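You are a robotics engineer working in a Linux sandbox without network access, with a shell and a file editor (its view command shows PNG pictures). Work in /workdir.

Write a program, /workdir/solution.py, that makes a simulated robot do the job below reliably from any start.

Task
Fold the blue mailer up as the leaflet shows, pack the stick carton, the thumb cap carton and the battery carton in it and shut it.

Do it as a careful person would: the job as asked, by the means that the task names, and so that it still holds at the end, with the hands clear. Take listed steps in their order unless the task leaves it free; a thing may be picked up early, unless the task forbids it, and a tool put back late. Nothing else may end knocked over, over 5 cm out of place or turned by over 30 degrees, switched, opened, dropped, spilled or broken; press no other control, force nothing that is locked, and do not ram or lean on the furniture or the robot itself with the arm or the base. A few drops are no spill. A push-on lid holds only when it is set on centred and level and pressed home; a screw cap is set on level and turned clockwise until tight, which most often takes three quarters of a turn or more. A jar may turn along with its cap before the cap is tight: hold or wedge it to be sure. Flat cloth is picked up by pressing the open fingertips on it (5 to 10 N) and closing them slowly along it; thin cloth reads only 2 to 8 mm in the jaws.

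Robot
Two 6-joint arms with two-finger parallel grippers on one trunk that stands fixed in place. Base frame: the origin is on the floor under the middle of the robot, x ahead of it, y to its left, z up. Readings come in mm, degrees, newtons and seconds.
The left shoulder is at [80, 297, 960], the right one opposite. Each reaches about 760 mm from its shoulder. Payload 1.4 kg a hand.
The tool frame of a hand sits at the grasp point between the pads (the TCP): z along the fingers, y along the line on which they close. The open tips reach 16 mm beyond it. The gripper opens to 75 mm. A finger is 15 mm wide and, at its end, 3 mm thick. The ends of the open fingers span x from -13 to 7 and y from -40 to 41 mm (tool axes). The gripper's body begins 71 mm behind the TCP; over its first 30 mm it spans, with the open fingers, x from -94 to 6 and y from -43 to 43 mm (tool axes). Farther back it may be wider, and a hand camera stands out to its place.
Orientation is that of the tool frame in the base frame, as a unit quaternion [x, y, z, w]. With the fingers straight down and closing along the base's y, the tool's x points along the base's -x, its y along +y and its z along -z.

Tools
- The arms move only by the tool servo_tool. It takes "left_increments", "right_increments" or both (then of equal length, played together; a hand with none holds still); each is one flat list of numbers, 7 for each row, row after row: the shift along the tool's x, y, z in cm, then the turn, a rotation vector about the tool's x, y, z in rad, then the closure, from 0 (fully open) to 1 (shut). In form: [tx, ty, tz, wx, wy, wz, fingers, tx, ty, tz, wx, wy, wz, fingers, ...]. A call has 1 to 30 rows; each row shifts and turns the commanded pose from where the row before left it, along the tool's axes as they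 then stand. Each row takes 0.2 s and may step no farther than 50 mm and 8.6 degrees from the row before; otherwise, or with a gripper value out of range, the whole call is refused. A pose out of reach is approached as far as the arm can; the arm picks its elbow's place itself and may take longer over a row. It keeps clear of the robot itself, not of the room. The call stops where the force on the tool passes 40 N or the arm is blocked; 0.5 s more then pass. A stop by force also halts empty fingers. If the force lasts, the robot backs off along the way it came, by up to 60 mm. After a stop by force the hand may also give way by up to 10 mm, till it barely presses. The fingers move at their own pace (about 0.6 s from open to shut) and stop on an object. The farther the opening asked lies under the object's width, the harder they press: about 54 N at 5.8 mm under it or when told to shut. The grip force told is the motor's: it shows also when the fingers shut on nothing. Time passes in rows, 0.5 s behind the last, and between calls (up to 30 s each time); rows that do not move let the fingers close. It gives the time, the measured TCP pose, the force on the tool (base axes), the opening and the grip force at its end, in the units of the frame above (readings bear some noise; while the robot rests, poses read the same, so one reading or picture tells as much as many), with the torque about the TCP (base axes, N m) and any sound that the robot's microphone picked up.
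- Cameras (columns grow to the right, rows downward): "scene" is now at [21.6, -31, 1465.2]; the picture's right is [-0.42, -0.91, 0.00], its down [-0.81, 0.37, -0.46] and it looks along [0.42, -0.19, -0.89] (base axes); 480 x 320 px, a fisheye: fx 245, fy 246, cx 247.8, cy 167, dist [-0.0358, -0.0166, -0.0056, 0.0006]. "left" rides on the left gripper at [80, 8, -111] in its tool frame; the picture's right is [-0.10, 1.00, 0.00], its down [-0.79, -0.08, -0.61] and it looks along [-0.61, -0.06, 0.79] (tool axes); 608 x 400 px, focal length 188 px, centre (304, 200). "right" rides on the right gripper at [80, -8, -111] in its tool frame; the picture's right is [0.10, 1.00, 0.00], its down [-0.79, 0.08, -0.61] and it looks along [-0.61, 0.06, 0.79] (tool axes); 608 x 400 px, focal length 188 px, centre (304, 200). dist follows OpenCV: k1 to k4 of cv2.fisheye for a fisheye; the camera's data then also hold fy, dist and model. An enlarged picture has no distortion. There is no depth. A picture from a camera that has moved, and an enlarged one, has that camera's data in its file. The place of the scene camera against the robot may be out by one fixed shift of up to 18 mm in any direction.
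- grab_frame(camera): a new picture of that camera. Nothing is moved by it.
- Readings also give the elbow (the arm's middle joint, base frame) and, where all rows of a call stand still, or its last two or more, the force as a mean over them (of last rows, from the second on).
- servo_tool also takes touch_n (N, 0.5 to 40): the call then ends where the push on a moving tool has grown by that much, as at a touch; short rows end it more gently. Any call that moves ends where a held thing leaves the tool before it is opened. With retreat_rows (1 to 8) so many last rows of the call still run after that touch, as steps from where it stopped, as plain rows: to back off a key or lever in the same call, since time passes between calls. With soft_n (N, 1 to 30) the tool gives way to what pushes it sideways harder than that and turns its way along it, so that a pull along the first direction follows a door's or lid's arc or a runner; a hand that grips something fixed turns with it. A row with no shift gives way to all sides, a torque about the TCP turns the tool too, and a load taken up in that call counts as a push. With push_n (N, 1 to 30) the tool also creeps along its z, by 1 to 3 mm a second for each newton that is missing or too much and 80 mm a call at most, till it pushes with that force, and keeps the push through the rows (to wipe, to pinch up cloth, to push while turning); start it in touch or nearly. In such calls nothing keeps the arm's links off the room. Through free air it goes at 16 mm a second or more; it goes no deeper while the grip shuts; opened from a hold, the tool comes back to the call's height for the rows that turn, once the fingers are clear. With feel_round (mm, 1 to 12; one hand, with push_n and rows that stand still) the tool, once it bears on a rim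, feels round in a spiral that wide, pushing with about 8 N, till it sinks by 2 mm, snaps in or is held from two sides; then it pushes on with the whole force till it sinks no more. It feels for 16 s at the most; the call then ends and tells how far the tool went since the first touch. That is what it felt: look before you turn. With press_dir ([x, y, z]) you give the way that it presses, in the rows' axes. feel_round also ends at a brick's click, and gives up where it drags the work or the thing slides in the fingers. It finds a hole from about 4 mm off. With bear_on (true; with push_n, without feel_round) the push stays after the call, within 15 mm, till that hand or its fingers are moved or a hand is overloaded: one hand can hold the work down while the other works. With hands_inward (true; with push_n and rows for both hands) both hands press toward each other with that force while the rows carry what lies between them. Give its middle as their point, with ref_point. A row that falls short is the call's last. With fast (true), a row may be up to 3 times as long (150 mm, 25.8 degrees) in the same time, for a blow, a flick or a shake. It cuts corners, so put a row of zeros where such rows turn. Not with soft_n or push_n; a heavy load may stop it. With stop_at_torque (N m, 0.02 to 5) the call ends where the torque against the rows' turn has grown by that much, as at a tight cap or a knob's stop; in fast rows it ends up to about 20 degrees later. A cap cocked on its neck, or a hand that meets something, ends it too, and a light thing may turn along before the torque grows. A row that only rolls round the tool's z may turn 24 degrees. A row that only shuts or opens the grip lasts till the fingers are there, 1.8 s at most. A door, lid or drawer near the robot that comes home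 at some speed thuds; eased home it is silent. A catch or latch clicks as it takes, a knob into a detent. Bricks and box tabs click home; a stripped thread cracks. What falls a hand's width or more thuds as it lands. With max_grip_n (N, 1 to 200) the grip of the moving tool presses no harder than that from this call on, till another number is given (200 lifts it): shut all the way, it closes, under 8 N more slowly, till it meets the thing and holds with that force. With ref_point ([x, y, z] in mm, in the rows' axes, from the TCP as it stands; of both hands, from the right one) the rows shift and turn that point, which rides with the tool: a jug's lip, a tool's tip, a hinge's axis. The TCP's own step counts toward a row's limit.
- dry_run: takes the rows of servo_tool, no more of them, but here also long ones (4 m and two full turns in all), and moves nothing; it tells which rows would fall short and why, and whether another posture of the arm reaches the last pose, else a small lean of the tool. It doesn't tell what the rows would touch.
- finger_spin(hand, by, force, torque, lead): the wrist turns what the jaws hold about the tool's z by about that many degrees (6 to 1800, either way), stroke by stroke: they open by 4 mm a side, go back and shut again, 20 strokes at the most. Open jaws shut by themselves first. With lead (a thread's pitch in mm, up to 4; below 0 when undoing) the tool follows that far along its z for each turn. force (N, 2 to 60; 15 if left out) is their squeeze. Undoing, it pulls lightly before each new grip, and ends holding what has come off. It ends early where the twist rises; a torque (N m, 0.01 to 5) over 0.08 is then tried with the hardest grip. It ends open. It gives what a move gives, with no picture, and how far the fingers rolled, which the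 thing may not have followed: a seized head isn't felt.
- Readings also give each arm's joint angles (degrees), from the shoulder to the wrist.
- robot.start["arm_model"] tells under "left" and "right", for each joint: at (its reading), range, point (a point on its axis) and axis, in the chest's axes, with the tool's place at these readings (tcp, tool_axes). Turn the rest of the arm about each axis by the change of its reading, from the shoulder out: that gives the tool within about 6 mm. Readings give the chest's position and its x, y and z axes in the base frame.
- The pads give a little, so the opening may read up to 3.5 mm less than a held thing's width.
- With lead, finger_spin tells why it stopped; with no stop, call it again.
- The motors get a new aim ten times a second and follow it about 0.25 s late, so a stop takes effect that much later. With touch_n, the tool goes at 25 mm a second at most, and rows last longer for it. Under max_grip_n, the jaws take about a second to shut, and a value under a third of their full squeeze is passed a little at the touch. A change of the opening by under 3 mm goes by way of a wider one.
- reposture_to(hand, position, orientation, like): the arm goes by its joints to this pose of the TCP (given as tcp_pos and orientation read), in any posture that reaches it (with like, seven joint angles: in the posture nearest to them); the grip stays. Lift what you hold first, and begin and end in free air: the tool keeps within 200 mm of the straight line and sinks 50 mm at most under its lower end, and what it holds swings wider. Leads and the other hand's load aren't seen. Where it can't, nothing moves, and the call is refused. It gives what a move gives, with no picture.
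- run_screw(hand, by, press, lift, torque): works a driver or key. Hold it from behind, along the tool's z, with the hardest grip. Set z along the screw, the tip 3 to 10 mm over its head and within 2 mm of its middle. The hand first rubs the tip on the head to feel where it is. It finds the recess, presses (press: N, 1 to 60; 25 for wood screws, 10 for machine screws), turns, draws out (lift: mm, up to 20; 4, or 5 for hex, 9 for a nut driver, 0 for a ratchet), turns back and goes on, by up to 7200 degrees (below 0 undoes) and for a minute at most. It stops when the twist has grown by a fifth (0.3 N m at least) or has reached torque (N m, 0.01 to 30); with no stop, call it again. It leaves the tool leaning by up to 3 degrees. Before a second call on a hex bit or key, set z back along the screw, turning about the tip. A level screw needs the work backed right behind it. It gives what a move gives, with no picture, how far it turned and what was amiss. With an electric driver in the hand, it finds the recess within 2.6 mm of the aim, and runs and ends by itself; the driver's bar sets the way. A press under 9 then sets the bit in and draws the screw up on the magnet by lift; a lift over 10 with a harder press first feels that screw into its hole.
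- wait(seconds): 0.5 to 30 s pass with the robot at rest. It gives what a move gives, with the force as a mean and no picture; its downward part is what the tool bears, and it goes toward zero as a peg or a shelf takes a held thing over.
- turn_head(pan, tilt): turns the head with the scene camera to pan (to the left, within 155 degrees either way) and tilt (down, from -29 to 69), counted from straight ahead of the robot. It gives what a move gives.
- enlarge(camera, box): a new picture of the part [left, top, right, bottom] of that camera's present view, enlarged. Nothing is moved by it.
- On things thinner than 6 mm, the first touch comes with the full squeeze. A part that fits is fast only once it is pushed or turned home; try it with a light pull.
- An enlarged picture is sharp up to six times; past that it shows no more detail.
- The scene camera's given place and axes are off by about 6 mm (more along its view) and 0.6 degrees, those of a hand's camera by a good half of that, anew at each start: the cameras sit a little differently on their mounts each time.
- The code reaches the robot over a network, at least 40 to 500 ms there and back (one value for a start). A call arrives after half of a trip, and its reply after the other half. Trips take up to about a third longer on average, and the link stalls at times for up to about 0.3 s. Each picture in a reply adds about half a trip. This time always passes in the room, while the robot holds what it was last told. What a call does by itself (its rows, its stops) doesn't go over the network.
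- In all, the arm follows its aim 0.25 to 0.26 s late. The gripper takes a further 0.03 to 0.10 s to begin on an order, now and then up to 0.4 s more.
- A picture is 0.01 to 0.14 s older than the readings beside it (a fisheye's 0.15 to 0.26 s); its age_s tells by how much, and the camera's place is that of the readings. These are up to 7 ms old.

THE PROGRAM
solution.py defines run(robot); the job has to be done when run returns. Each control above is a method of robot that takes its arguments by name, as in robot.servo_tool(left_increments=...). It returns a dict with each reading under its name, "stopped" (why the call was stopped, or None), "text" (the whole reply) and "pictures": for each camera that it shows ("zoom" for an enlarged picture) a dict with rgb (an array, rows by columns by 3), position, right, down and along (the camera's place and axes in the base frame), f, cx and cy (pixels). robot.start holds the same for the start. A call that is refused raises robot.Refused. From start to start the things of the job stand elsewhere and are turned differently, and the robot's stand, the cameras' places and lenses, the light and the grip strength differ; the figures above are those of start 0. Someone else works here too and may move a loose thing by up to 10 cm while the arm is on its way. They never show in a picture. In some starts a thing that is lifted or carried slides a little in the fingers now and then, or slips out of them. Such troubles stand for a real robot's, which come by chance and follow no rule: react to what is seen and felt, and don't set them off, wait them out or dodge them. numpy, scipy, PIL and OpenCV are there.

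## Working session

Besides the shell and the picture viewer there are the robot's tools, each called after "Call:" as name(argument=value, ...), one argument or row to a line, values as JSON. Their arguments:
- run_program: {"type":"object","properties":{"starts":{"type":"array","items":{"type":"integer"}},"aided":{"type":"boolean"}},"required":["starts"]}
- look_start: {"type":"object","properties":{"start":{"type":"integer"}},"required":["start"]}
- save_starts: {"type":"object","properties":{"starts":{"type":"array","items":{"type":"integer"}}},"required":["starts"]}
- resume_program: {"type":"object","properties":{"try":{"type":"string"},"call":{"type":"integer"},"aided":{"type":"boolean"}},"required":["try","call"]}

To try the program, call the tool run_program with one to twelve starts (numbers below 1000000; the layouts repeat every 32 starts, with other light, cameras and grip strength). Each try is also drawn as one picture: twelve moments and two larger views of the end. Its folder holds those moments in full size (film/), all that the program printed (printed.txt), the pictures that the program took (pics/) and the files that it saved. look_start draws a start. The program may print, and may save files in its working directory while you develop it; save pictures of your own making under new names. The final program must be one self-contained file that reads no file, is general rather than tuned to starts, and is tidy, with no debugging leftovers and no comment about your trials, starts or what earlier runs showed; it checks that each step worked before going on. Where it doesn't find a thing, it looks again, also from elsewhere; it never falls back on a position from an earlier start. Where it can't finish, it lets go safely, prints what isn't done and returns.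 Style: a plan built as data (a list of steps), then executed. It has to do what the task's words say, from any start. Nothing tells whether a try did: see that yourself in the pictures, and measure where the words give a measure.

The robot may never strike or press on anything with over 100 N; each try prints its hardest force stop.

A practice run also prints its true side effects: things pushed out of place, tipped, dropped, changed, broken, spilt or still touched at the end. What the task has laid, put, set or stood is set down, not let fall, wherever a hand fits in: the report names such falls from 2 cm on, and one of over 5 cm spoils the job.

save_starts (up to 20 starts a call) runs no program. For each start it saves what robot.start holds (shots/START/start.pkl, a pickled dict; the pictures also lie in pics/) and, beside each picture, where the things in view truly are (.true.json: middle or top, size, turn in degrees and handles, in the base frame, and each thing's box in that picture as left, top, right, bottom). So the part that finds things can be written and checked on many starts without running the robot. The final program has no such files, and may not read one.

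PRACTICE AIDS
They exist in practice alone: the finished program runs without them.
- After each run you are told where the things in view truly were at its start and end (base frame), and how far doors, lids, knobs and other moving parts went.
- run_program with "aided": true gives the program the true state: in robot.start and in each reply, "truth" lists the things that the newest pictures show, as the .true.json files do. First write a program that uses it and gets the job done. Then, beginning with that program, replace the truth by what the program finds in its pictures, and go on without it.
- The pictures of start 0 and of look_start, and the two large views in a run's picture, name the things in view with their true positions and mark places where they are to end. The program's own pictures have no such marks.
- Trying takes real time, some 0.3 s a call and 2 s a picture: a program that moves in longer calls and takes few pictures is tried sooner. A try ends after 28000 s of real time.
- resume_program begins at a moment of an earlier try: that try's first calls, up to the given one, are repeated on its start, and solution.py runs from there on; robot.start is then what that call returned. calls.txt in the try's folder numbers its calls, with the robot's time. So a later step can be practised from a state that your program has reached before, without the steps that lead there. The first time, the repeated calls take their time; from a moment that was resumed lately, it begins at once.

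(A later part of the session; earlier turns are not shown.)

```bash
cd /workdir && cat dev/dbg.py && sed -n 1,290p dev/xlib.py
```

```text
import pickle,base64
np.set_printoptions(precision=1,suppress=True,linewidth=170)
def true_blank(truth):
    t=[t for t in truth if t['name']=='blue mailer'][0]
    return level_frame(*t['centre'][:2],740,t['yaw'])
def short(n): return ''.join(w[0] for w in n.split()[2:]).upper()+('id' if n.endswith('lid') else '')
def angles(truth,all=False):
    o=[];m=''
    for t in truth or []:
        if t['name']=='blue mailer': m=f"M({t['centre'][0]:.0f},{t['centre'][1]:.0f},{t['centre'][2]:.0f}) {t['yaw']:.0f} t{t['tilt']:.0f} "
        if 'now' in t and (all or abs(t['now'])>.5): o.append(short(t['name'])+f"={t['now']:.0f}")
    return m+' '.join(sorted(o))
def pack(o):
    if isinstance(o,dict): return {k:pack(v) for k,v in o.items()}
    if isinstance(o,(list,tuple)): return type(o)(pack(v) for v in o)
    if type(o).__name__ in globals() and hasattr(o,'__dict__'): return {'@':type(o).__name__,**{k:pack(v) for k,v in vars(o).items() if k not in('robot','reply')}}
    return o
def unpack(o):
    if isinstance(o,dict):
        d={k:unpack(v) for k,v in o.items() if k!='@'}
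        if '@' in o: x=object.__new__(globals()[o['@']]); x.__dict__.update({'touch':TIP,'step':None} if o['@']=='Aim' else {}); x.__dict__.update(d); return x
        return d
    if isinstance(o,(list,tuple)): return type(o)(unpack(v) for v in o)
    return o
class Spy:
    def __init__(s,r): s.r=r; s.start=r.start; s.truth=r.start.get('truth'); s.n=0
    def __getattr__(s,k):
        def f(**kw):
            s.n+=1; r=getattr(s.r,k)(**kw); [print('   >>',l) for l in r.get('text','').splitlines() if k=='servo_tool' and not l.startswith(('left','right','chest','head','time'))]; s.truth=r.get('truth',s.truth); KNOWN.update({short(t['name']):t['now'] for t in s.truth or [] if 'now' in t}); return r
        return f
STATE=None; KNOWN={}
def begin(robot,make):
    global SPY
    SPY=Spy(robot)
    if STATE is None: return make(SPY)
    d=pickle.loads(base64.b64decode(STATE)); j=unpack(d['job']); SPY.n=d['n']
    b=getattr(j,'body',j); b.robot=SPY; b.reply=robot.start; j.at_step=d['name']
    return j
def mark(j,name):
    pickle.dump(dict(job=pack(j),n=SPY.n,name=name),open(f'st_{name}.pkl','wb')); print(f'## {name} call {SPY.n}',angles(SPY.truth))
def stat(j,tag,h=None,off=TIP):
    s=''
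    if h:
        a=j.body.arms[h]; I=j.box.inverse()
        s=f"tip{I(a.tool(off))} aim{I(a.aim.tool(off))} F{I.R@a.force} w{a.opening:.0f}"
    print(tag,s,angles(SPY.truth))
def shot(j,p=(0,0,40),r=190): j.body.close_up(j.box(p),r)
FAKE=False
def need(n,lo):
    v=[KNOWN.get(n,999)]
    assert FAKE or (v and v[0]>lo),(n,v)
def best(j,hand,make,options,good=18):
    sc=[(min(good,j.body.arms[hand].margin(make(*o[1:])))-o[0],o) for o in options]
    s,o=max(sc,key=lambda t:t[0]); print('   choose',o,round(s+o[0],1))
    if s+o[0]<0: raise Failed('reach')
    return o[1:]
def padR(az,tilt,side,swing):
    z=lean(az,tilt); R=tool_axes(z,turn(Z*(az+90*side))@X); return R@turn(Y*swing)
def TT(j,hinge,az):
    hinge=vec(hinge,1.5); d=lean(az,90)
    def T(R,a,r,Fr=0,Fz=0,g=75,h=1.5,Ft=0):
        u=-d*cos(a)+Z*sin(a); n=-d*sin(a)-Z*cos(a)
        return j.aim(hinge+r*u+h*n,R,g,-Fr*u-Fz*Z-Ft*n,lower_pad(R,g))
    return T
def hold(j,hand,p,R,F=15):
    p=vec(p,3)
    j.move(**{hand:[j.aim(p+Z*60,R),j.aim(p+Z*12,R),j.aim(p,R,0,(0,0,-2)).slowly(),j.aim(p,R,0,(0,0,-F))]})
def pinch(j,hinge,az,a,r,side,swing=0,g=0,F=(0,0,0),h=0):
    "fingers along the flap (angle a) pointing at its crease; TCP at radius r"
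    d=lean(az,90); u=-d*cos(a)+Z*sin(a); n=-d*sin(a)-Z*cos(a)
    R=tool_axes(-u,side*np.cross(Z,d))@turn(Y*swing)
    return j.aim(vec(hinge,1.5)+r*u+h*n,R,g,F,(0,0,0))
def tstat(j,tag,h):
    a=j.body.arms[h]; I=j.box.inverse(); t=I@a.tool; m=I@a.aim.tool
    print(tag,f"tcp{t.p} d{t.p-m.p} rot{turn_of(t.R@m.R.T)} F{I.R@a.force} w{a.opening:.1f}",angles(SPY.truth))
def dry(j,hand,frames):
    c=j.body.arms[hand].command; rows=[]
    for f in frames:
        s=c.inverse()@f; rows+=[*s.p/10,*np.radians(turn_of(s.R)),1]; c=f
    return j.body.robot.dry_run(**{hand+'_increments':[float(v) for v in rows]})
def span(j,hand,hinge,az,L,tops,N=15,P=10,gap=4):
    b=j.body; mv=lambda w,**k:j.move(**{hand:w},**k); d=lean(az,90); ax=np.cross(Z,d)
    def A(a,side,swing,g=75,N=0,dz=0,w=75):
        R=tool_axes(-Z,side*ax)@turn(Y*swing); R=turn(ax*(a-2.3))@R
        inner=vec(0,np.sign(R[:,1]@(turn(ax*a)@d))*w/2,16)
        return j.aim(vec(hinge,3+dz)+d*(w-L-(gap if w==75 else 0)),R,g,(0,0,-N),inner)
    side,swing=best(j,hand,lambda s,w:[A(a,s,w) for a in (0,tops[-1])],[(abs(s)*.5,sd,s) for sd in (1,-1) for s in range(-30,31,10)])
    S=lambda a,*r,**k:A(a,side,swing,*r,**k)
    mv(b.swing(hand,S(0,dz=70))+[S(0,dz=12),S(0,N=2).slowly(),S(-1,N=N),S(-1,N=N)]); tstat(j,'down',hand)
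    w=L-1
    mv([S(-1,0,N,w=w)]*6,grip=P); tstat(j,'shut',hand)
    last=0
    for top in tops:
        mv([S(a,0,N,w=w) for a in range(last+5,top+1,5)]); tstat(j,f'to {top}',hand); last=top
    shot(j,vec(hinge,30),110)
    mv([S(top,75,3,w=w),S(top,75,0,w=w),S(top,75,0,w=w),S(top-15,dz=30),S(0,dz=70)],grip=200); shot(j); tstat(j,'away',hand)
def curl(j,hand,hinge,az,L,top,only=0,N=15,P=10,gap=4,stroke=55,swings=range(-40,41,10)):
    b=j.body; mv=lambda w,**k:j.move(**{hand:w},**k); d=lean(az,90); ax=np.cross(Z,d); arm=b.arms[hand]
    def A(a,side,swing,g=75,N=0,dz=0,w=75,off=0,r=0):
        R=turn(ax*a)@tool_axes(-Z,side*ax)@turn(Y*swing)
        inner=vec(0,np.sign(R[:,1]@(turn(ax*a)@d))*w/2,16)
        return j.aim(vec(hinge,3+dz)+d*off+turn(ax*a)@Z*r,R,g,(0,0,-N),inner)
    side,swing=best(j,hand,lambda s,w:[A(a,s,w) for a in (0,stroke)]+[A(top-90,s,w,w=3,r=L-30)]*(not only),[(abs(s)*.3,sd,s) for sd in (1,-1) for s in swings],10)
    S=lambda a,*r,**k:A(a,side,swing,*r,**k)
    o=75-L-gap
    mv(b.swing(hand,S(0,dz=70,off=o))+[S(0,dz=12,off=o),S(-2.3,N=2,off=o).slowly(),S(-3,N=N,off=o),S(-3,N=N,off=o)]+[S(-3,0,N,w=L-1)]*6+[S(a,0,N,w=L-1) for a in range(0,stroke+1,5)],grip=P); tstat(j,'span',hand)
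    mv([S(stroke,75,8)]*2+[S(a,75,8) for a in range(stroke,-1,-5)]+[S(0,75,8)]); tstat(j,'back',hand)
    w=L*cos(25)
    mv([S(0,0,N,w=w)]*6); tstat(j,'hook',hand); w=arm.opening
    mv([S(a,0,N,w=w) for a in range(0,stroke+1,5)]); tstat(j,'stroke',hand)
    mv([S(stroke,75,8)]*2+[S(a,75,8) for a in range(stroke,-1,-5)]+[S(0,75,8)]); tstat(j,'back',hand)
    if only: mv([S(0,75,0),S(0,75,0,dz=70)],grip=200); return
    mv([S(0,g,8,w=g).slowly(3) for g in (60,50,40,30,20,10)]+[S(0,0,8,w=3)]*3,grip=200); tstat(j,'pinch',hand)
    mv([S(a,0,8,w=3) for a in range(0,top-89,5)]); tstat(j,'top',hand); shot(j,vec(hinge,30),130)
    mv([S(a,0,3,w=3) for a in range(top-90,-6,-5)]+[S(-10,40,0,w=20,dz=5)]*3+[S(-10,40,0,w=20,dz=90)]); shot(j); tstat(j,'free',hand)
def lift(j,hand,hinge,az,L,strokes=(55,),N=13,P=6,gap=4,swings=range(-30,31,10),sides=(1,-1),skew=0):
    b=j.body; mv=lambda w,**k:j.move(**{hand:w},**k); d=lean(az,90); ax=np.cross(Z,d); arm=b.arms[hand]; G=min(75,L+gap+2)
    def A(a,side,swing,g=G,N=0,dz=0,w=G,off=0,T=0):
        R=turn(ax*a)@turn(Z*skew)@tool_axes(-Z,side*ax)@turn(Y*swing)
        inner=vec(-7*np.sign(swing)*min(1,abs(swing)/10),np.sign(R[:,1]@(turn(ax*a)@d))*w/2,16)
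        return j.aim(vec(hinge,3+dz)+d*off,R,g,T*d-N*Z,inner)
    side,swing=best(j,hand,lambda s,w:[A(a,s,w) for a in (0,max(strokes))],[(abs(s)*.3,sd,s) for sd in sides for s in swings],10)
    S=lambda a,*r,**k:A(a,side,swing,*r,**k)
    o=G-L-gap; a0=-np.degrees(3/G)-1.6
    mv(b.swing(hand,S(0,dz=70,off=o))+[S(0,dz=12,off=o),S(a0,N=2,off=o).slowly(),S(a0,N=N,off=o)]); tstat(j,'down',hand)
    for i,stroke in enumerate(strokes):
        w=L-1 if i==0 else L*cos(25); a0=a0*(i==0)
        mv([S(a0,(G+w-3)/2,N-3,w=w,T=2)]*2+[S(a0,w-3,N-3,w=w-3,T=2)]*3,grip=16); tstat(j,'near',hand)
        low=w-7
        mv([S(a0,low,N,w=w-2,T=1)]*2,grip=P); b.picture(hand); tstat(j,'shut',hand); w=max(arm.opening,w-8)
        mv([S(a,low,N,w=w) for a in (-3,-1.5,0,1.5,3,5,8,12)]); shot(j); tstat(j,'12',hand)
        if arm.opening<low+1 and 'BW' not in angles(SPY.truth): mv([S(0,G,0,dz=50)],grip=200); return False
        mv([S(a,0,N,w=w) for a in range(15,stroke+1,5)],grip=8); shot(j); tstat(j,'stroke',hand)
        if len(strokes)==1:
            mv([S(stroke,75,6)]*3+[S(stroke,75,0),S(stroke-10,75,0,dz=40),S(10,75,0,dz=110)],grip=200); return True
        mv([S(stroke,G,6)]*2+[S(a,G,6) for a in range(stroke,-1,-5)]+[S(0,G,6)])
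    mv([S(0,G,0),S(0,G,0,dz=70)],grip=200); return True
def park(j,hand): j.move(**{hand:j.body.swing(hand,park_aim(hand))},step=45)
def elastic(a): return np.radians(min(a,0.44*a+5.5))
def press(j,hand,H,F=22):
    "H(F,dz) -> aim"
    j.move(**{hand:j.body.swing(hand,H(dz=90))+[H(dz=12),H((0,0,-2)).slowly(),H((0,0,-F))]})
def hand_of(s): return 'right' if s>0 else 'left'
def HS(j,s): return lambda F=(0,0,0),dz=0: j.aim((150,-8,3+dz),turn(Y*36)@tool_axes(-Z,X),62,F,(6,0,15),s)
def unpress(j,hand,H): j.move(**{hand:[H(),H(),H(dz=10),H(dz=130)]})
def trim(j,hand,A,way,tries=3,most=6):
    arm=j.body.arms[hand]; add=0
    for i in range(tries):
        miss=(A.tool(A.touch)-arm.tool(A.touch))@(j.box.R@way)
        print(f'   miss {miss:.1f}')
        if miss<2: break
        add=min(most,add+0.15*miss); j.move(**{hand:[A.shifted(0,A.force+j.box.R@way*add)]})
def carry(j,a,b_,w=36,hand='right'):
    def C(c,g,dz=0,F=0):
        d=turn(Z*c[2])@X; out=vec(c[:2],0)-shoulder(hand)*(1,1,0)
        return Aim(Frame(vec(c[:2],740+20+dz),tool_axes(-Z,-d*np.sign(d@out))),g,(0,0,-F))
    mv=lambda w,**k:j.move(**{hand:w},**k)
    mv(j.body.swing(hand,C(a,65,90))+[C(a,65,25),C(a,65).slowly(8)]); mv([C(a,0)]*5,grip=15); print('grip',j.body.arms[hand].opening)
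    mv([C(a,0,70),C(b_,0,70),C(b_,0,10),C(b_,0,0,2).slowly()]+[C(b_,55)]*3+[C(b_,55,90)],grip=200)
def HB(j): return lambda F=(0,0,0),dz=0: j.aim((62,200,3+dz),turn(Z*-15)@turn(Y*38)@tool_axes(-Z,X),12,F,(6,0,15))
def PF(j):
    R0=turn(Y*-28)@tool_axes(-Z,-X); sg=np.sign(R0[1,1])
    def P(a,g=56,phi=0,F=(0,0,0),h=0):
        t=np.interp(phi,(80,150),(0,TILT))
        top=vec(-40,51.5-103*cos(phi)-70*cos(a-t)-1.5-h,1.5+103*sin(phi)+70*sin(a-t))
        return j.aim(top,turn(X*t)@R0,g,F,(0,-sg*max(g,3)/2,-6))
    return P
TILT=8
def close_in(j,aims,mask=(1,1,0),tries=4,tol=3):
    off={h:np.zeros(3) for h in aims}
    for _ in range(tries):
        miss={h:(a.tool(a.touch)-j.body.arms[h].tool(a.touch))*mask for h,a in aims.items()}; print('   miss',*miss.values())
        if max(map(np.linalg.norm,miss.values()))<tol: break
        for h in aims: off[h]=off[h]+0.9*miss[h]
        j.move(step=10,**{h:[a.shifted(off[h],a.force)] for h,a in aims.items()})
def drag(j,goal,N=7):
    b=j.body; start=j.box
    def D(s,share,N=N,dz=0,k=0):
        p=vec(110*s,0,3); way=goal(p)-start(p)
        j.box=start.toward(goal,share); a=j.aim((110,0,3+dz),turn(Y*25)@tool_axes(-Z,X),30,(0,0,-N),(5,0,15),s)
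        a.force=a.force+k*0.45*N*way/max(10,np.linalg.norm(way)); return a
    both=lambda f,**k:j.move(**{hand_of(s):f(s) for s in(1,-1)},**k)
    both(lambda s:b.swing(hand_of(s),D(s,0,0,80))+[D(s,0,0,80)]); both(lambda s:[D(s,0,0,12),D(s,0,1).slowly(),D(s,0),D(s,0)])
    both(lambda s:[D(s,0,k=1)]+[D(s,t,k=1) for t in np.linspace(0,1,6)]+[D(s,1,k=1)],step=12); close_in(j,{hand_of(s):D(s,1,k=1) for s in(1,-1)}); stat(j,'drag','left'); stat(j,'drag','right')
    both(lambda s:[D(s,1),D(s,1,0),D(s,1,0,10),D(s,1,0,80)]); j.box=true_blank(SPY.truth); stat(j,'dragged')
def catch(j):
    b=j.body; P=PF(j)
    press(j,'right',HB(j),13); print('lead',b.arms['right'].command.p-b.arms['right'].reading.p); stat(j,'hold','right')
    j.move(left=b.swing('left',P(24,h=10).shifted(Z*60))+[P(24,h=10),P(24).slowly()]+[P(25,F=(0,2,0)),P(28,F=(0,4,0))]+[P(a,F=(0,4,0)) for a in range(30,91,4)]); stat(j,'up','left')
    j.move(left=[P(90,g,F=(0,3,0)) for g in (40,30,20,10,0,0,0)]); tstat(j,'pinch','left'); assert b.arms['left'].opening>1 or FAKE
def tilt_base(j):
    b=j.body; P=PF(j); H=HB(j)
    def force(phi,k=1):
        Fn=(0.28*(elastic(phi)+np.radians(np.interp(phi,(0,50,90,150),(-42,8,25,45))))+np.interp(phi,(130,155),(0,.4)))/0.103
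        return vec(0,sin(phi),cos(phi))*Fn*k+vec(0,cos(phi),-sin(phi))*np.interp(phi,(0,20,60,110,150),(0,5,8,8,4))
    for lo,hi in((5,60),(65,110),(115,155)):
        j.move(left=[P(90,0,p,force(p)) for p in range(lo,hi+1,5)]); shot(j,(0,70,60),190); tstat(j,f'phi {hi}','left')
    j.move(left=[P(90,0,p,force(p,(p-90)/70)*np.interp(p,(95,120),(0.2,1))) for p in range(150,94,-5)]); tstat(j,'relaxed','left')
    j.move(right=[H(),H(),H(dz=8),H(dz=50),H(dz=150).shifted(j.box.R@vec(80,-60,0))]); tstat(j,'free','left'); park(j,'right')
    j.box=level_frame(385,57,740,-93)
    j.move(left=[P(90,0,p,(0,0,-2)) for p in range(90,-1,-5)]+[P(90,0,0,(0,0,-3))]); shot(j); tstat(j,'down','left')
    j.move(left=[P(90,50)]*2+[P(a) for a in (80,70,60,50,40,30)]+[P(30,h=8),P(30,h=8).shifted(Z*100)]); shot(j)
def back_wall(j,s):
    b=j.body; hand=hand_of(s); mv=lambda w:j.move(**{hand:w})
    def Q(a,F=0,x=45,h=0):
        u=vec(0,cos(a),sin(a)); n=vec(0,sin(a),-cos(a))
        p=vec(x,51.5,1.5)+56*u+(np.interp(a,(15,60,90,150),(5,7,8.5,5))+h)*n
        R=turn(Y*np.interp(a,(30,90,135),(68,62,30)))@tool_axes(-Z,-Y)
        return j.aim(p,R,0,-F*n-u*min(0.6*F,2.5),TIP,s)
    mv(b.swing(hand,Q(24,x=165).shifted(j.box.R@vec(20*s,-30,70)))+[Q(24,x=165),Q(24,x=110),Q(45,x=45).slowly(10)]); shot(j,(70*s,70,20),120); stat(j,'under',hand)
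    last=45
    for top in (70,110,155):
        A=list(range(last,top+1,5)); last=top
        F=[(0.3*min(elastic(a),np.radians(max(0,a-38))))/.056+np.interp(a,(110,155),(0,3)) for a in A]
        mv([Q(a,f) for a,f in zip(A,F)]); shot(j,(20*s,30,50),160); stat(j,f'to {top}',hand)
    trim(j,hand,Q(155,F[-1]),vec(0,-0.42,-0.9)); stat(j,'trim',hand)
    mv([Q(a,(a-90)/10) for a in range(150,89,-10)]+[Q(85,h=15),Q(85,h=15,x=165),Q(85,h=15,x=175).shifted(j.box.R@vec(20*s,-100,40))]); shot(j); stat(j,'free',hand)
def front_wall(j,s):
    b=j.body; hand=hand_of(s); mv=lambda w:j.move(**{hand:w})
    def Q(a,F=0,h=0):
        u=vec(0,-cos(a),sin(a)); n=vec(0,-sin(a),-cos(a)); o=vec(20,-51.5,1.5)
        p=o+55*u+(4.5+h)*n if a>=85 else o+70*u+vec(0,-7-h,-16)
        R=turn(X*np.interp(a,(40,80,130),(8,18,8)))@turn(Y*28)@tool_axes(-Z,X)
        return j.aim(p,R,0,-F*n-u*np.interp(a,(80,90,110,130),(0,1,1,-0.5)) if a>60 else Y*F,TIP,s)
    mv(b.swing(hand,Q(35,h=8).shifted(Z*90))+[Q(35,h=8),Q(35)]); stat(j,'at',hand)
    last=40
    for top in (90,155):
        A=list(range(last,top+1,5)); last=top
        F=[max(2.5,0.27*min(elastic(a),np.radians(max(0,a-35)))/.055)+np.interp(a,(130,155),(0,8)) for a in A]
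        mv([Q(a,f) for a,f in zip(A,F)]); shot(j,(0,-30,30),130); stat(j,f'to {top}',hand)
    trim(j,hand,Q(155,F[-1]),vec(0,0.42,-0.9)); stat(j,'trim',hand)
    mv([Q(a,(a-90)/10) for a in range(150,89,-10)]+[Q(85,h=15),Q(85,h=15).shifted(Z*80)]); shot(j); stat(j,'free',hand)
def ear(j,s,e,top=155):
    "e=-1 front, +1 back"
    b=j.body; h=hand_of(s)
    def Q(a,F=0,gap=0):
        u=vec(cos(a),-e*sin(a),0); n=vec(sin(a),e*cos(a),0)
        az=np.interp(a,(-30,60,150),(-5,-10,-35) if e>0 else (-35,-25,0))
        R=turn(Z*az)@turn(Y*50)@tool_axes(-Z,-Y)
        return j.aim(vec(85,51.5*e,18)+34*u+(np.interp(a,(0,90,150),(8,3,7))+gap)*n,R,0,-F*n,TIP,s)
    g=10 if e>0 else 22
    out=j.box.R@vec(50*s,-5,35)
    j.move(**{h:b.swing(h,Q(-30,gap=g).shifted(out+j.box.R@vec(20*s,-20,25)))+[Q(-30,gap=g).shifted(out),Q(-30,gap=g),Q(-30)]}); stat(j,'at',h)
    last=-20
    for t in (80,top):
        A=list(range(last,t+1,5)); last=t
        F=[0.1*elastic(a+25)/.034 for a in A]
        j.move(**{h:[Q(a,f) for a,f in zip(A,F)]}); shot(j,(70*s,0,40),120); stat(j,f'to {t}',h)
    j.move(**{h:[Q(a,(a-90)/20) for a in range(top-5,89,-10)]+[Q(85,gap=15),Q(85,gap=15).shifted(out*1.5)]}); shot(j); stat(j,'free',h)
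def front_ear(j,s,top=155,a0=28):
    b=j.body; h=hand_of(s)
    def P(a,g=0,dz=0):
        R=turn(Z*a)@turn(Y*-np.interp(a,(30,90,150),(0,14,5)))@tool_axes(-Z,-X)
        return j.aim(vec(85,-51.5,48+dz)+turn(Z*a)@X*26,R,g,(0,0,0),TIP,s)
    j.move(**{h:b.swing(h,P(a0,70,70))+[P(a0,70,25),P(a0,70).slowly(8)]+[P(a0,g) for g in(50,30,15,0,0,0)]}); tstat(j,'pinch',h)
    j.move(**{h:[P(a) for a in range(a0+2,top+1,5)]}); shot(j,(70*s,0,40),120); tstat(j,'top',h)
    j.move(**{h:[P(a) for a in range(top,89,-5)]+[P(90,20)]*2+[P(90,20,60)]}); shot(j); tstat(j,'free',h)
def G(j,s,g=0,F=0,dz=0,roll=0): return j.aim((-68,-51.5,46+dz),turn(Y*(-40-roll))@tool_axes(-Z,-X),g,(0,0,-F),TIP,s)
def grasp(j,s,F=12):
    h=hand_of(-s); j.move(**{h:j.body.swing(h,G(j,s,50,dz=70))+[G(j,s,50,dz=35),G(j,s,50).slowly(10)]+[G(j,s,g) for g in(35,20,10,0,0,0)]+[G(j,s,0,F)]},grip=200); tstat(j,'grasp',h)
def ungrasp(j,s):
    h=hand_of(-s); j.move(**{h:[G(j,s),G(j,s)]+[G(j,s,30)]*3+[G(j,s,30,dz=80)]}); park(j,h)
def roll(j,s):
    b=j.body; h=hand_of(s); mv=lambda w,**k:j.move(**{h:w},**k)
    u=lambda a:vec(cos(a),0,sin(a))
    RR=lambda t:turn(Y*t)@turn(X*22)@tool_axes(-Z,-Y)
    def U(p,t,g=0,F=(0,0,0)): return j.aim(p,RR(t),g,F,(0,g/2,16),s)
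    def K(al,rho,r,t,g=0,F=1.5):
        be=al+rho; p=vec(88.2,0,1.5)+71.1*u(al)+6.8*u(al+rho/2)+r*u(be)+5*u(be-90)
        return U(p,t,g,F*u(be+90))
    def V(t,g,z,F=(-3,0,-2),close=None): return j.aim((89.7,0,z),RR(t),g if close is None else close,F,(0,-g/2,16),s)
    o=hand_of(-s); j.move(**{o:[G(j,s),G(j,s,dz=35,roll=3).slowly(8)],h:b.swing(h,U((275,-10,70),55))}); shot(j,(100*s,0,30),170); tstat(j,'lifted',o)
    mv([U((265,-10,16),55),U((260,-10,10),55).slowly(),U((205,-5,12),55).slowly(8)]); shot(j,(170*s,0,30),120); stat(j,'under',h)
    j.move(**{o:[G(j,s,dz=5).slowly(8),G(j,s).slowly(),G(j,s,0,12)]}); shot(j,(170*s,0,30),120); tstat(j,'lowered',o); j.box=true_blank(SPY.truth); mark(j,'under')
    mv([K(8,35,45,55),K(20,42,45,55),K(38,50,42,52),K(55,55,40,50)],step=12); shot(j,(100*s,0,50),120); stat(j,'55',h)
    mv([K(60,56,40,50,30),K(65,58,40,50,60),K(78,60,38,50,60),V(50,60,52)],step=12); shot(j,(70*s,0,50),120); tstat(j,'90',h)
    mv([V(40,58,42),V(25,49,38)],step=12); shot(j,(70*s,0,50),120); tstat(j,'120',h)
    mv([V(10,38,28),V(3,34,24)],step=12); shot(j,(70*s,0,50),120); tstat(j,'150',h); mark(j,'prelock')
    mv([V(0,g,24,(-1,0,0)) for g in (26,18,10)]+[V(0,10,24,(0,0,0),0)]*4,grip=30); shot(j,(70*s,0,50),120); tstat(j,'lock',h); print(b.reply['text'])
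    mv([V(0,10,24,(0,0,0),30)]*3,grip=200); tstat(j,'open',h)
    mv([V(0,10,130,(0,0,0),30)]); park(j,h); shot(j,(70*s,0,50),120); tstat(j,'away',h)
def HB(j): return lambda F=(0,0,0),dz=0: j.aim((58,106,3+dz),turn(Y*33)@tool_axes(-Z,X),14,F,(7,0,16))
TILT=-4
def catch(j):
    b=j.body; P=PF(j)
    press(j,'right',HB(j),20); stat(j,'hold','right')
    j.move(left=b.swing('left',P(24,h=10).shifted(Z*60))+[P(24,h=10),P(24).slowly()]+[P(25,F=(0,2,0)),P(28,F=(0,4,0))]+[P(a,F=(0,4,0)) for a in range(30,91,4)]); stat(j,'up','left')
    j.move(left=[P(90,g,F=(0,3,0)) for g in (40,30,20,10,0,0,0)]); tstat(j,'pinch','left'); assert b.arms['left'].opening>1 or FAKE
def bforce(phi,k=1,N=0):
    n=vec(0,sin(phi),cos(phi)); u=vec(0,-cos(phi),sin(phi))
    Fn=0.5+0.28*(elastic(phi)+np.radians(np.interp(phi,(0,50,90,150),(-42,8,25,45))))/0.103+np.interp(phi,(130,155),(0,4))
    return n*Fn*k-u*N
def HW(j): return lambda F=(0,0,0),dz=0: j.aim((58,116,3+dz),turn(X*1.5)@turn(Y*30)@tool_axes(-Z,X),75,F,(7,37.5,16))
def tilt1(j):
    b=j.body; P=PF(j); H=HW(j)
    j.move(left=[P(90,0,p,bforce(p)) for p in range(5,101,5)]); tstat(j,'100','left')
    j.move(left=[P(90,0,p,bforce(p)) for p in range(105,121,5)]); shot(j,(0,60,60),190); tstat(j,'120','left')
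    j.move(left=[P(90,0,120,bforce(120,1,8))]*2); tstat(j,'N','left')
    j.move(right=[H(),H(),H(dz=8),H(dz=8).shifted(j.box.R@vec(50,45,20)),H(dz=8).shifted(j.box.R@vec(180,55,120))]); tstat(j,'free','left')
    j.move(right=[H(dz=8).shifted(j.box.R@vec(290,-60,170))]); shot(j,(0,30,60),190)
def PT(j,phi,t,F=(0,0,0),g=0):
    R0=turn(Y*-28)@tool_axes(-Z,-X); sg=np.sign(R0[1,1])
    top=vec(-40,51.5-103*cos(phi),1.5+103*sin(phi))+turn(X*t)@vec(0,-1.5,70)
    return j.aim(top,turn(X*t)@R0,g,F,(0,-sg*1.5,-6))
def tilt2(j):
    b=j.body
    j.move(left=[PT(j,p,-3,bforce(p,1,7)) for p in range(125,146,5)]); shot(j,(0,70,60),190); tstat(j,'phi 145','left')
    b.robot.wait(seconds=30); tstat(j,'waited','left')
    T=lambda p:np.interp(p,(0,20,60,100,140),(10,28,42,40,0))
    for lo,hi in((140,100),(95,70),(65,40)):
        j.move(left=[PT(j,p,T(p),(0,0,-np.interp(p,(40,70,100,140),(4,3,2,6)))) for p in range(lo,hi-1,-5)]); shot(j,(0,70,60),190); tstat(j,f'back {hi}','left')
    j.move(left=[PT(j,p,T(p),(0,0,-4)) for p in range(35,-1,-5)]+[PT(j,0,0,(0,0,-6))]); shot(j); tstat(j,'down','left')
    j.box=true_blank(SPY.truth); place(j,level_frame(392,65,740,-92)); j.move(left=[PT(j,0,0,(0,0,-12))])
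def place(j,goal):
    P=PF(j); start=j.box; w=[P(90,0).shifted(Z*8)]
    j.box=goal; w+=[P(90,0).shifted(Z*8).slowly(12),P(90,0,0,(0,0,-3)).slowly()]
    j.move(left=w); stat(j,'placed','left')
    if not FAKE: j.box=true_blank(SPY.truth)
def G(j,s,g=0,F=0,dz=0,roll=0,Fy=0,x=-66): return j.aim((x,-51.5,50+dz),turn(Y*(-40-roll))@tool_axes(-Z,-X),g,(0,Fy,-F),TIP,s)
def back_push(j,s,top,a0=65,wait=8):
    b=j.body; h=hand_of(s); o=hand_of(-s)
    def Q(a,F=0,gap=0,x=60):
        u=vec(0,cos(a),sin(a)); n=vec(0,sin(a),-cos(a))
        R=turn(Z*np.interp(a,(60,100,150),(8,4,0)))@turn(Y*np.interp(a,(90,150),(62,52)))@tool_axes(-Z,-Y)
        return j.aim(vec(x,51.5,1.5)+54*u+(np.interp(a,(90,150),(8.5,6))+gap)*n,R,0,-F*n,TIP,s)
    j.move(**{h:b.swing(h,Q(a0,gap=25,x=175).shifted(Z*40))+[Q(a0,gap=25,x=165),Q(a0,gap=25),Q(a0)]}); shot(j,(60*s,60,60),140); stat(j,'behind',h)
    A=list(range(a0+5,top+1,5)); F=[0.8+0.28*np.radians(max(0,a-a0))/.054+np.interp(a,(130,155),(0,8)) for a in A]
    j.move(**{h:[Q(a,f) for a,f in zip(A,F)],o:[G(j,s,0,16,Fy=.5*f*sin(a)) for a,f in zip(A,F)]}); b.robot.wait(seconds=wait); shot(j,(20*s,20,60),160); stat(j,f'to {top}',h)
    A=list(range(top-5,79,-10))
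    j.move(**{h:[Q(a,max(0,(a-85)/12)) for a in A]+[Q(80,gap=20),Q(80,gap=20,x=165)],o:[G(j,s,0,14)]}); shot(j); stat(j,'free',h)
def ear(j,s,e,top=155):
    b=j.body; h=hand_of(s)
    def Q(a,F=0,gap=0):
        u=vec(cos(a),-e*sin(a),0); n=vec(sin(a),e*cos(a),0)
        if e>0: R=turn(Z*np.interp(a,(-30,60,150),(8,-5,-35)))@turn(Y*52)@tool_axes(-Z,-Y); d=np.interp(a,(0,90,150),(8,3,7))
        else: R=turn(Z*np.interp(a,(0,90,150),(-32,-15,8)))@turn(Y*45)@tool_axes(-Z,X); d=np.interp(a,(0,90,150),(6,6,8))
        W=turn(X*-np.interp(a,(-10,30,90,150),(22,12,10,20))) if e>0 else np.eye(3)
        return j.aim(vec(85,51.5*e,1.5)+W@(vec(0,0,20)+35*u+(d+gap)*n),R,0,-F*W@n,TIP,s)
    a0=-5
    out=j.box.R@vec(50*s,0,35)
    j.move(**{h:b.swing(h,Q(a0,gap=14).shifted(out))+[Q(a0,gap=14).shifted(out),Q(a0,gap=14),Q(a0)]}); stat(j,'at',h)
```

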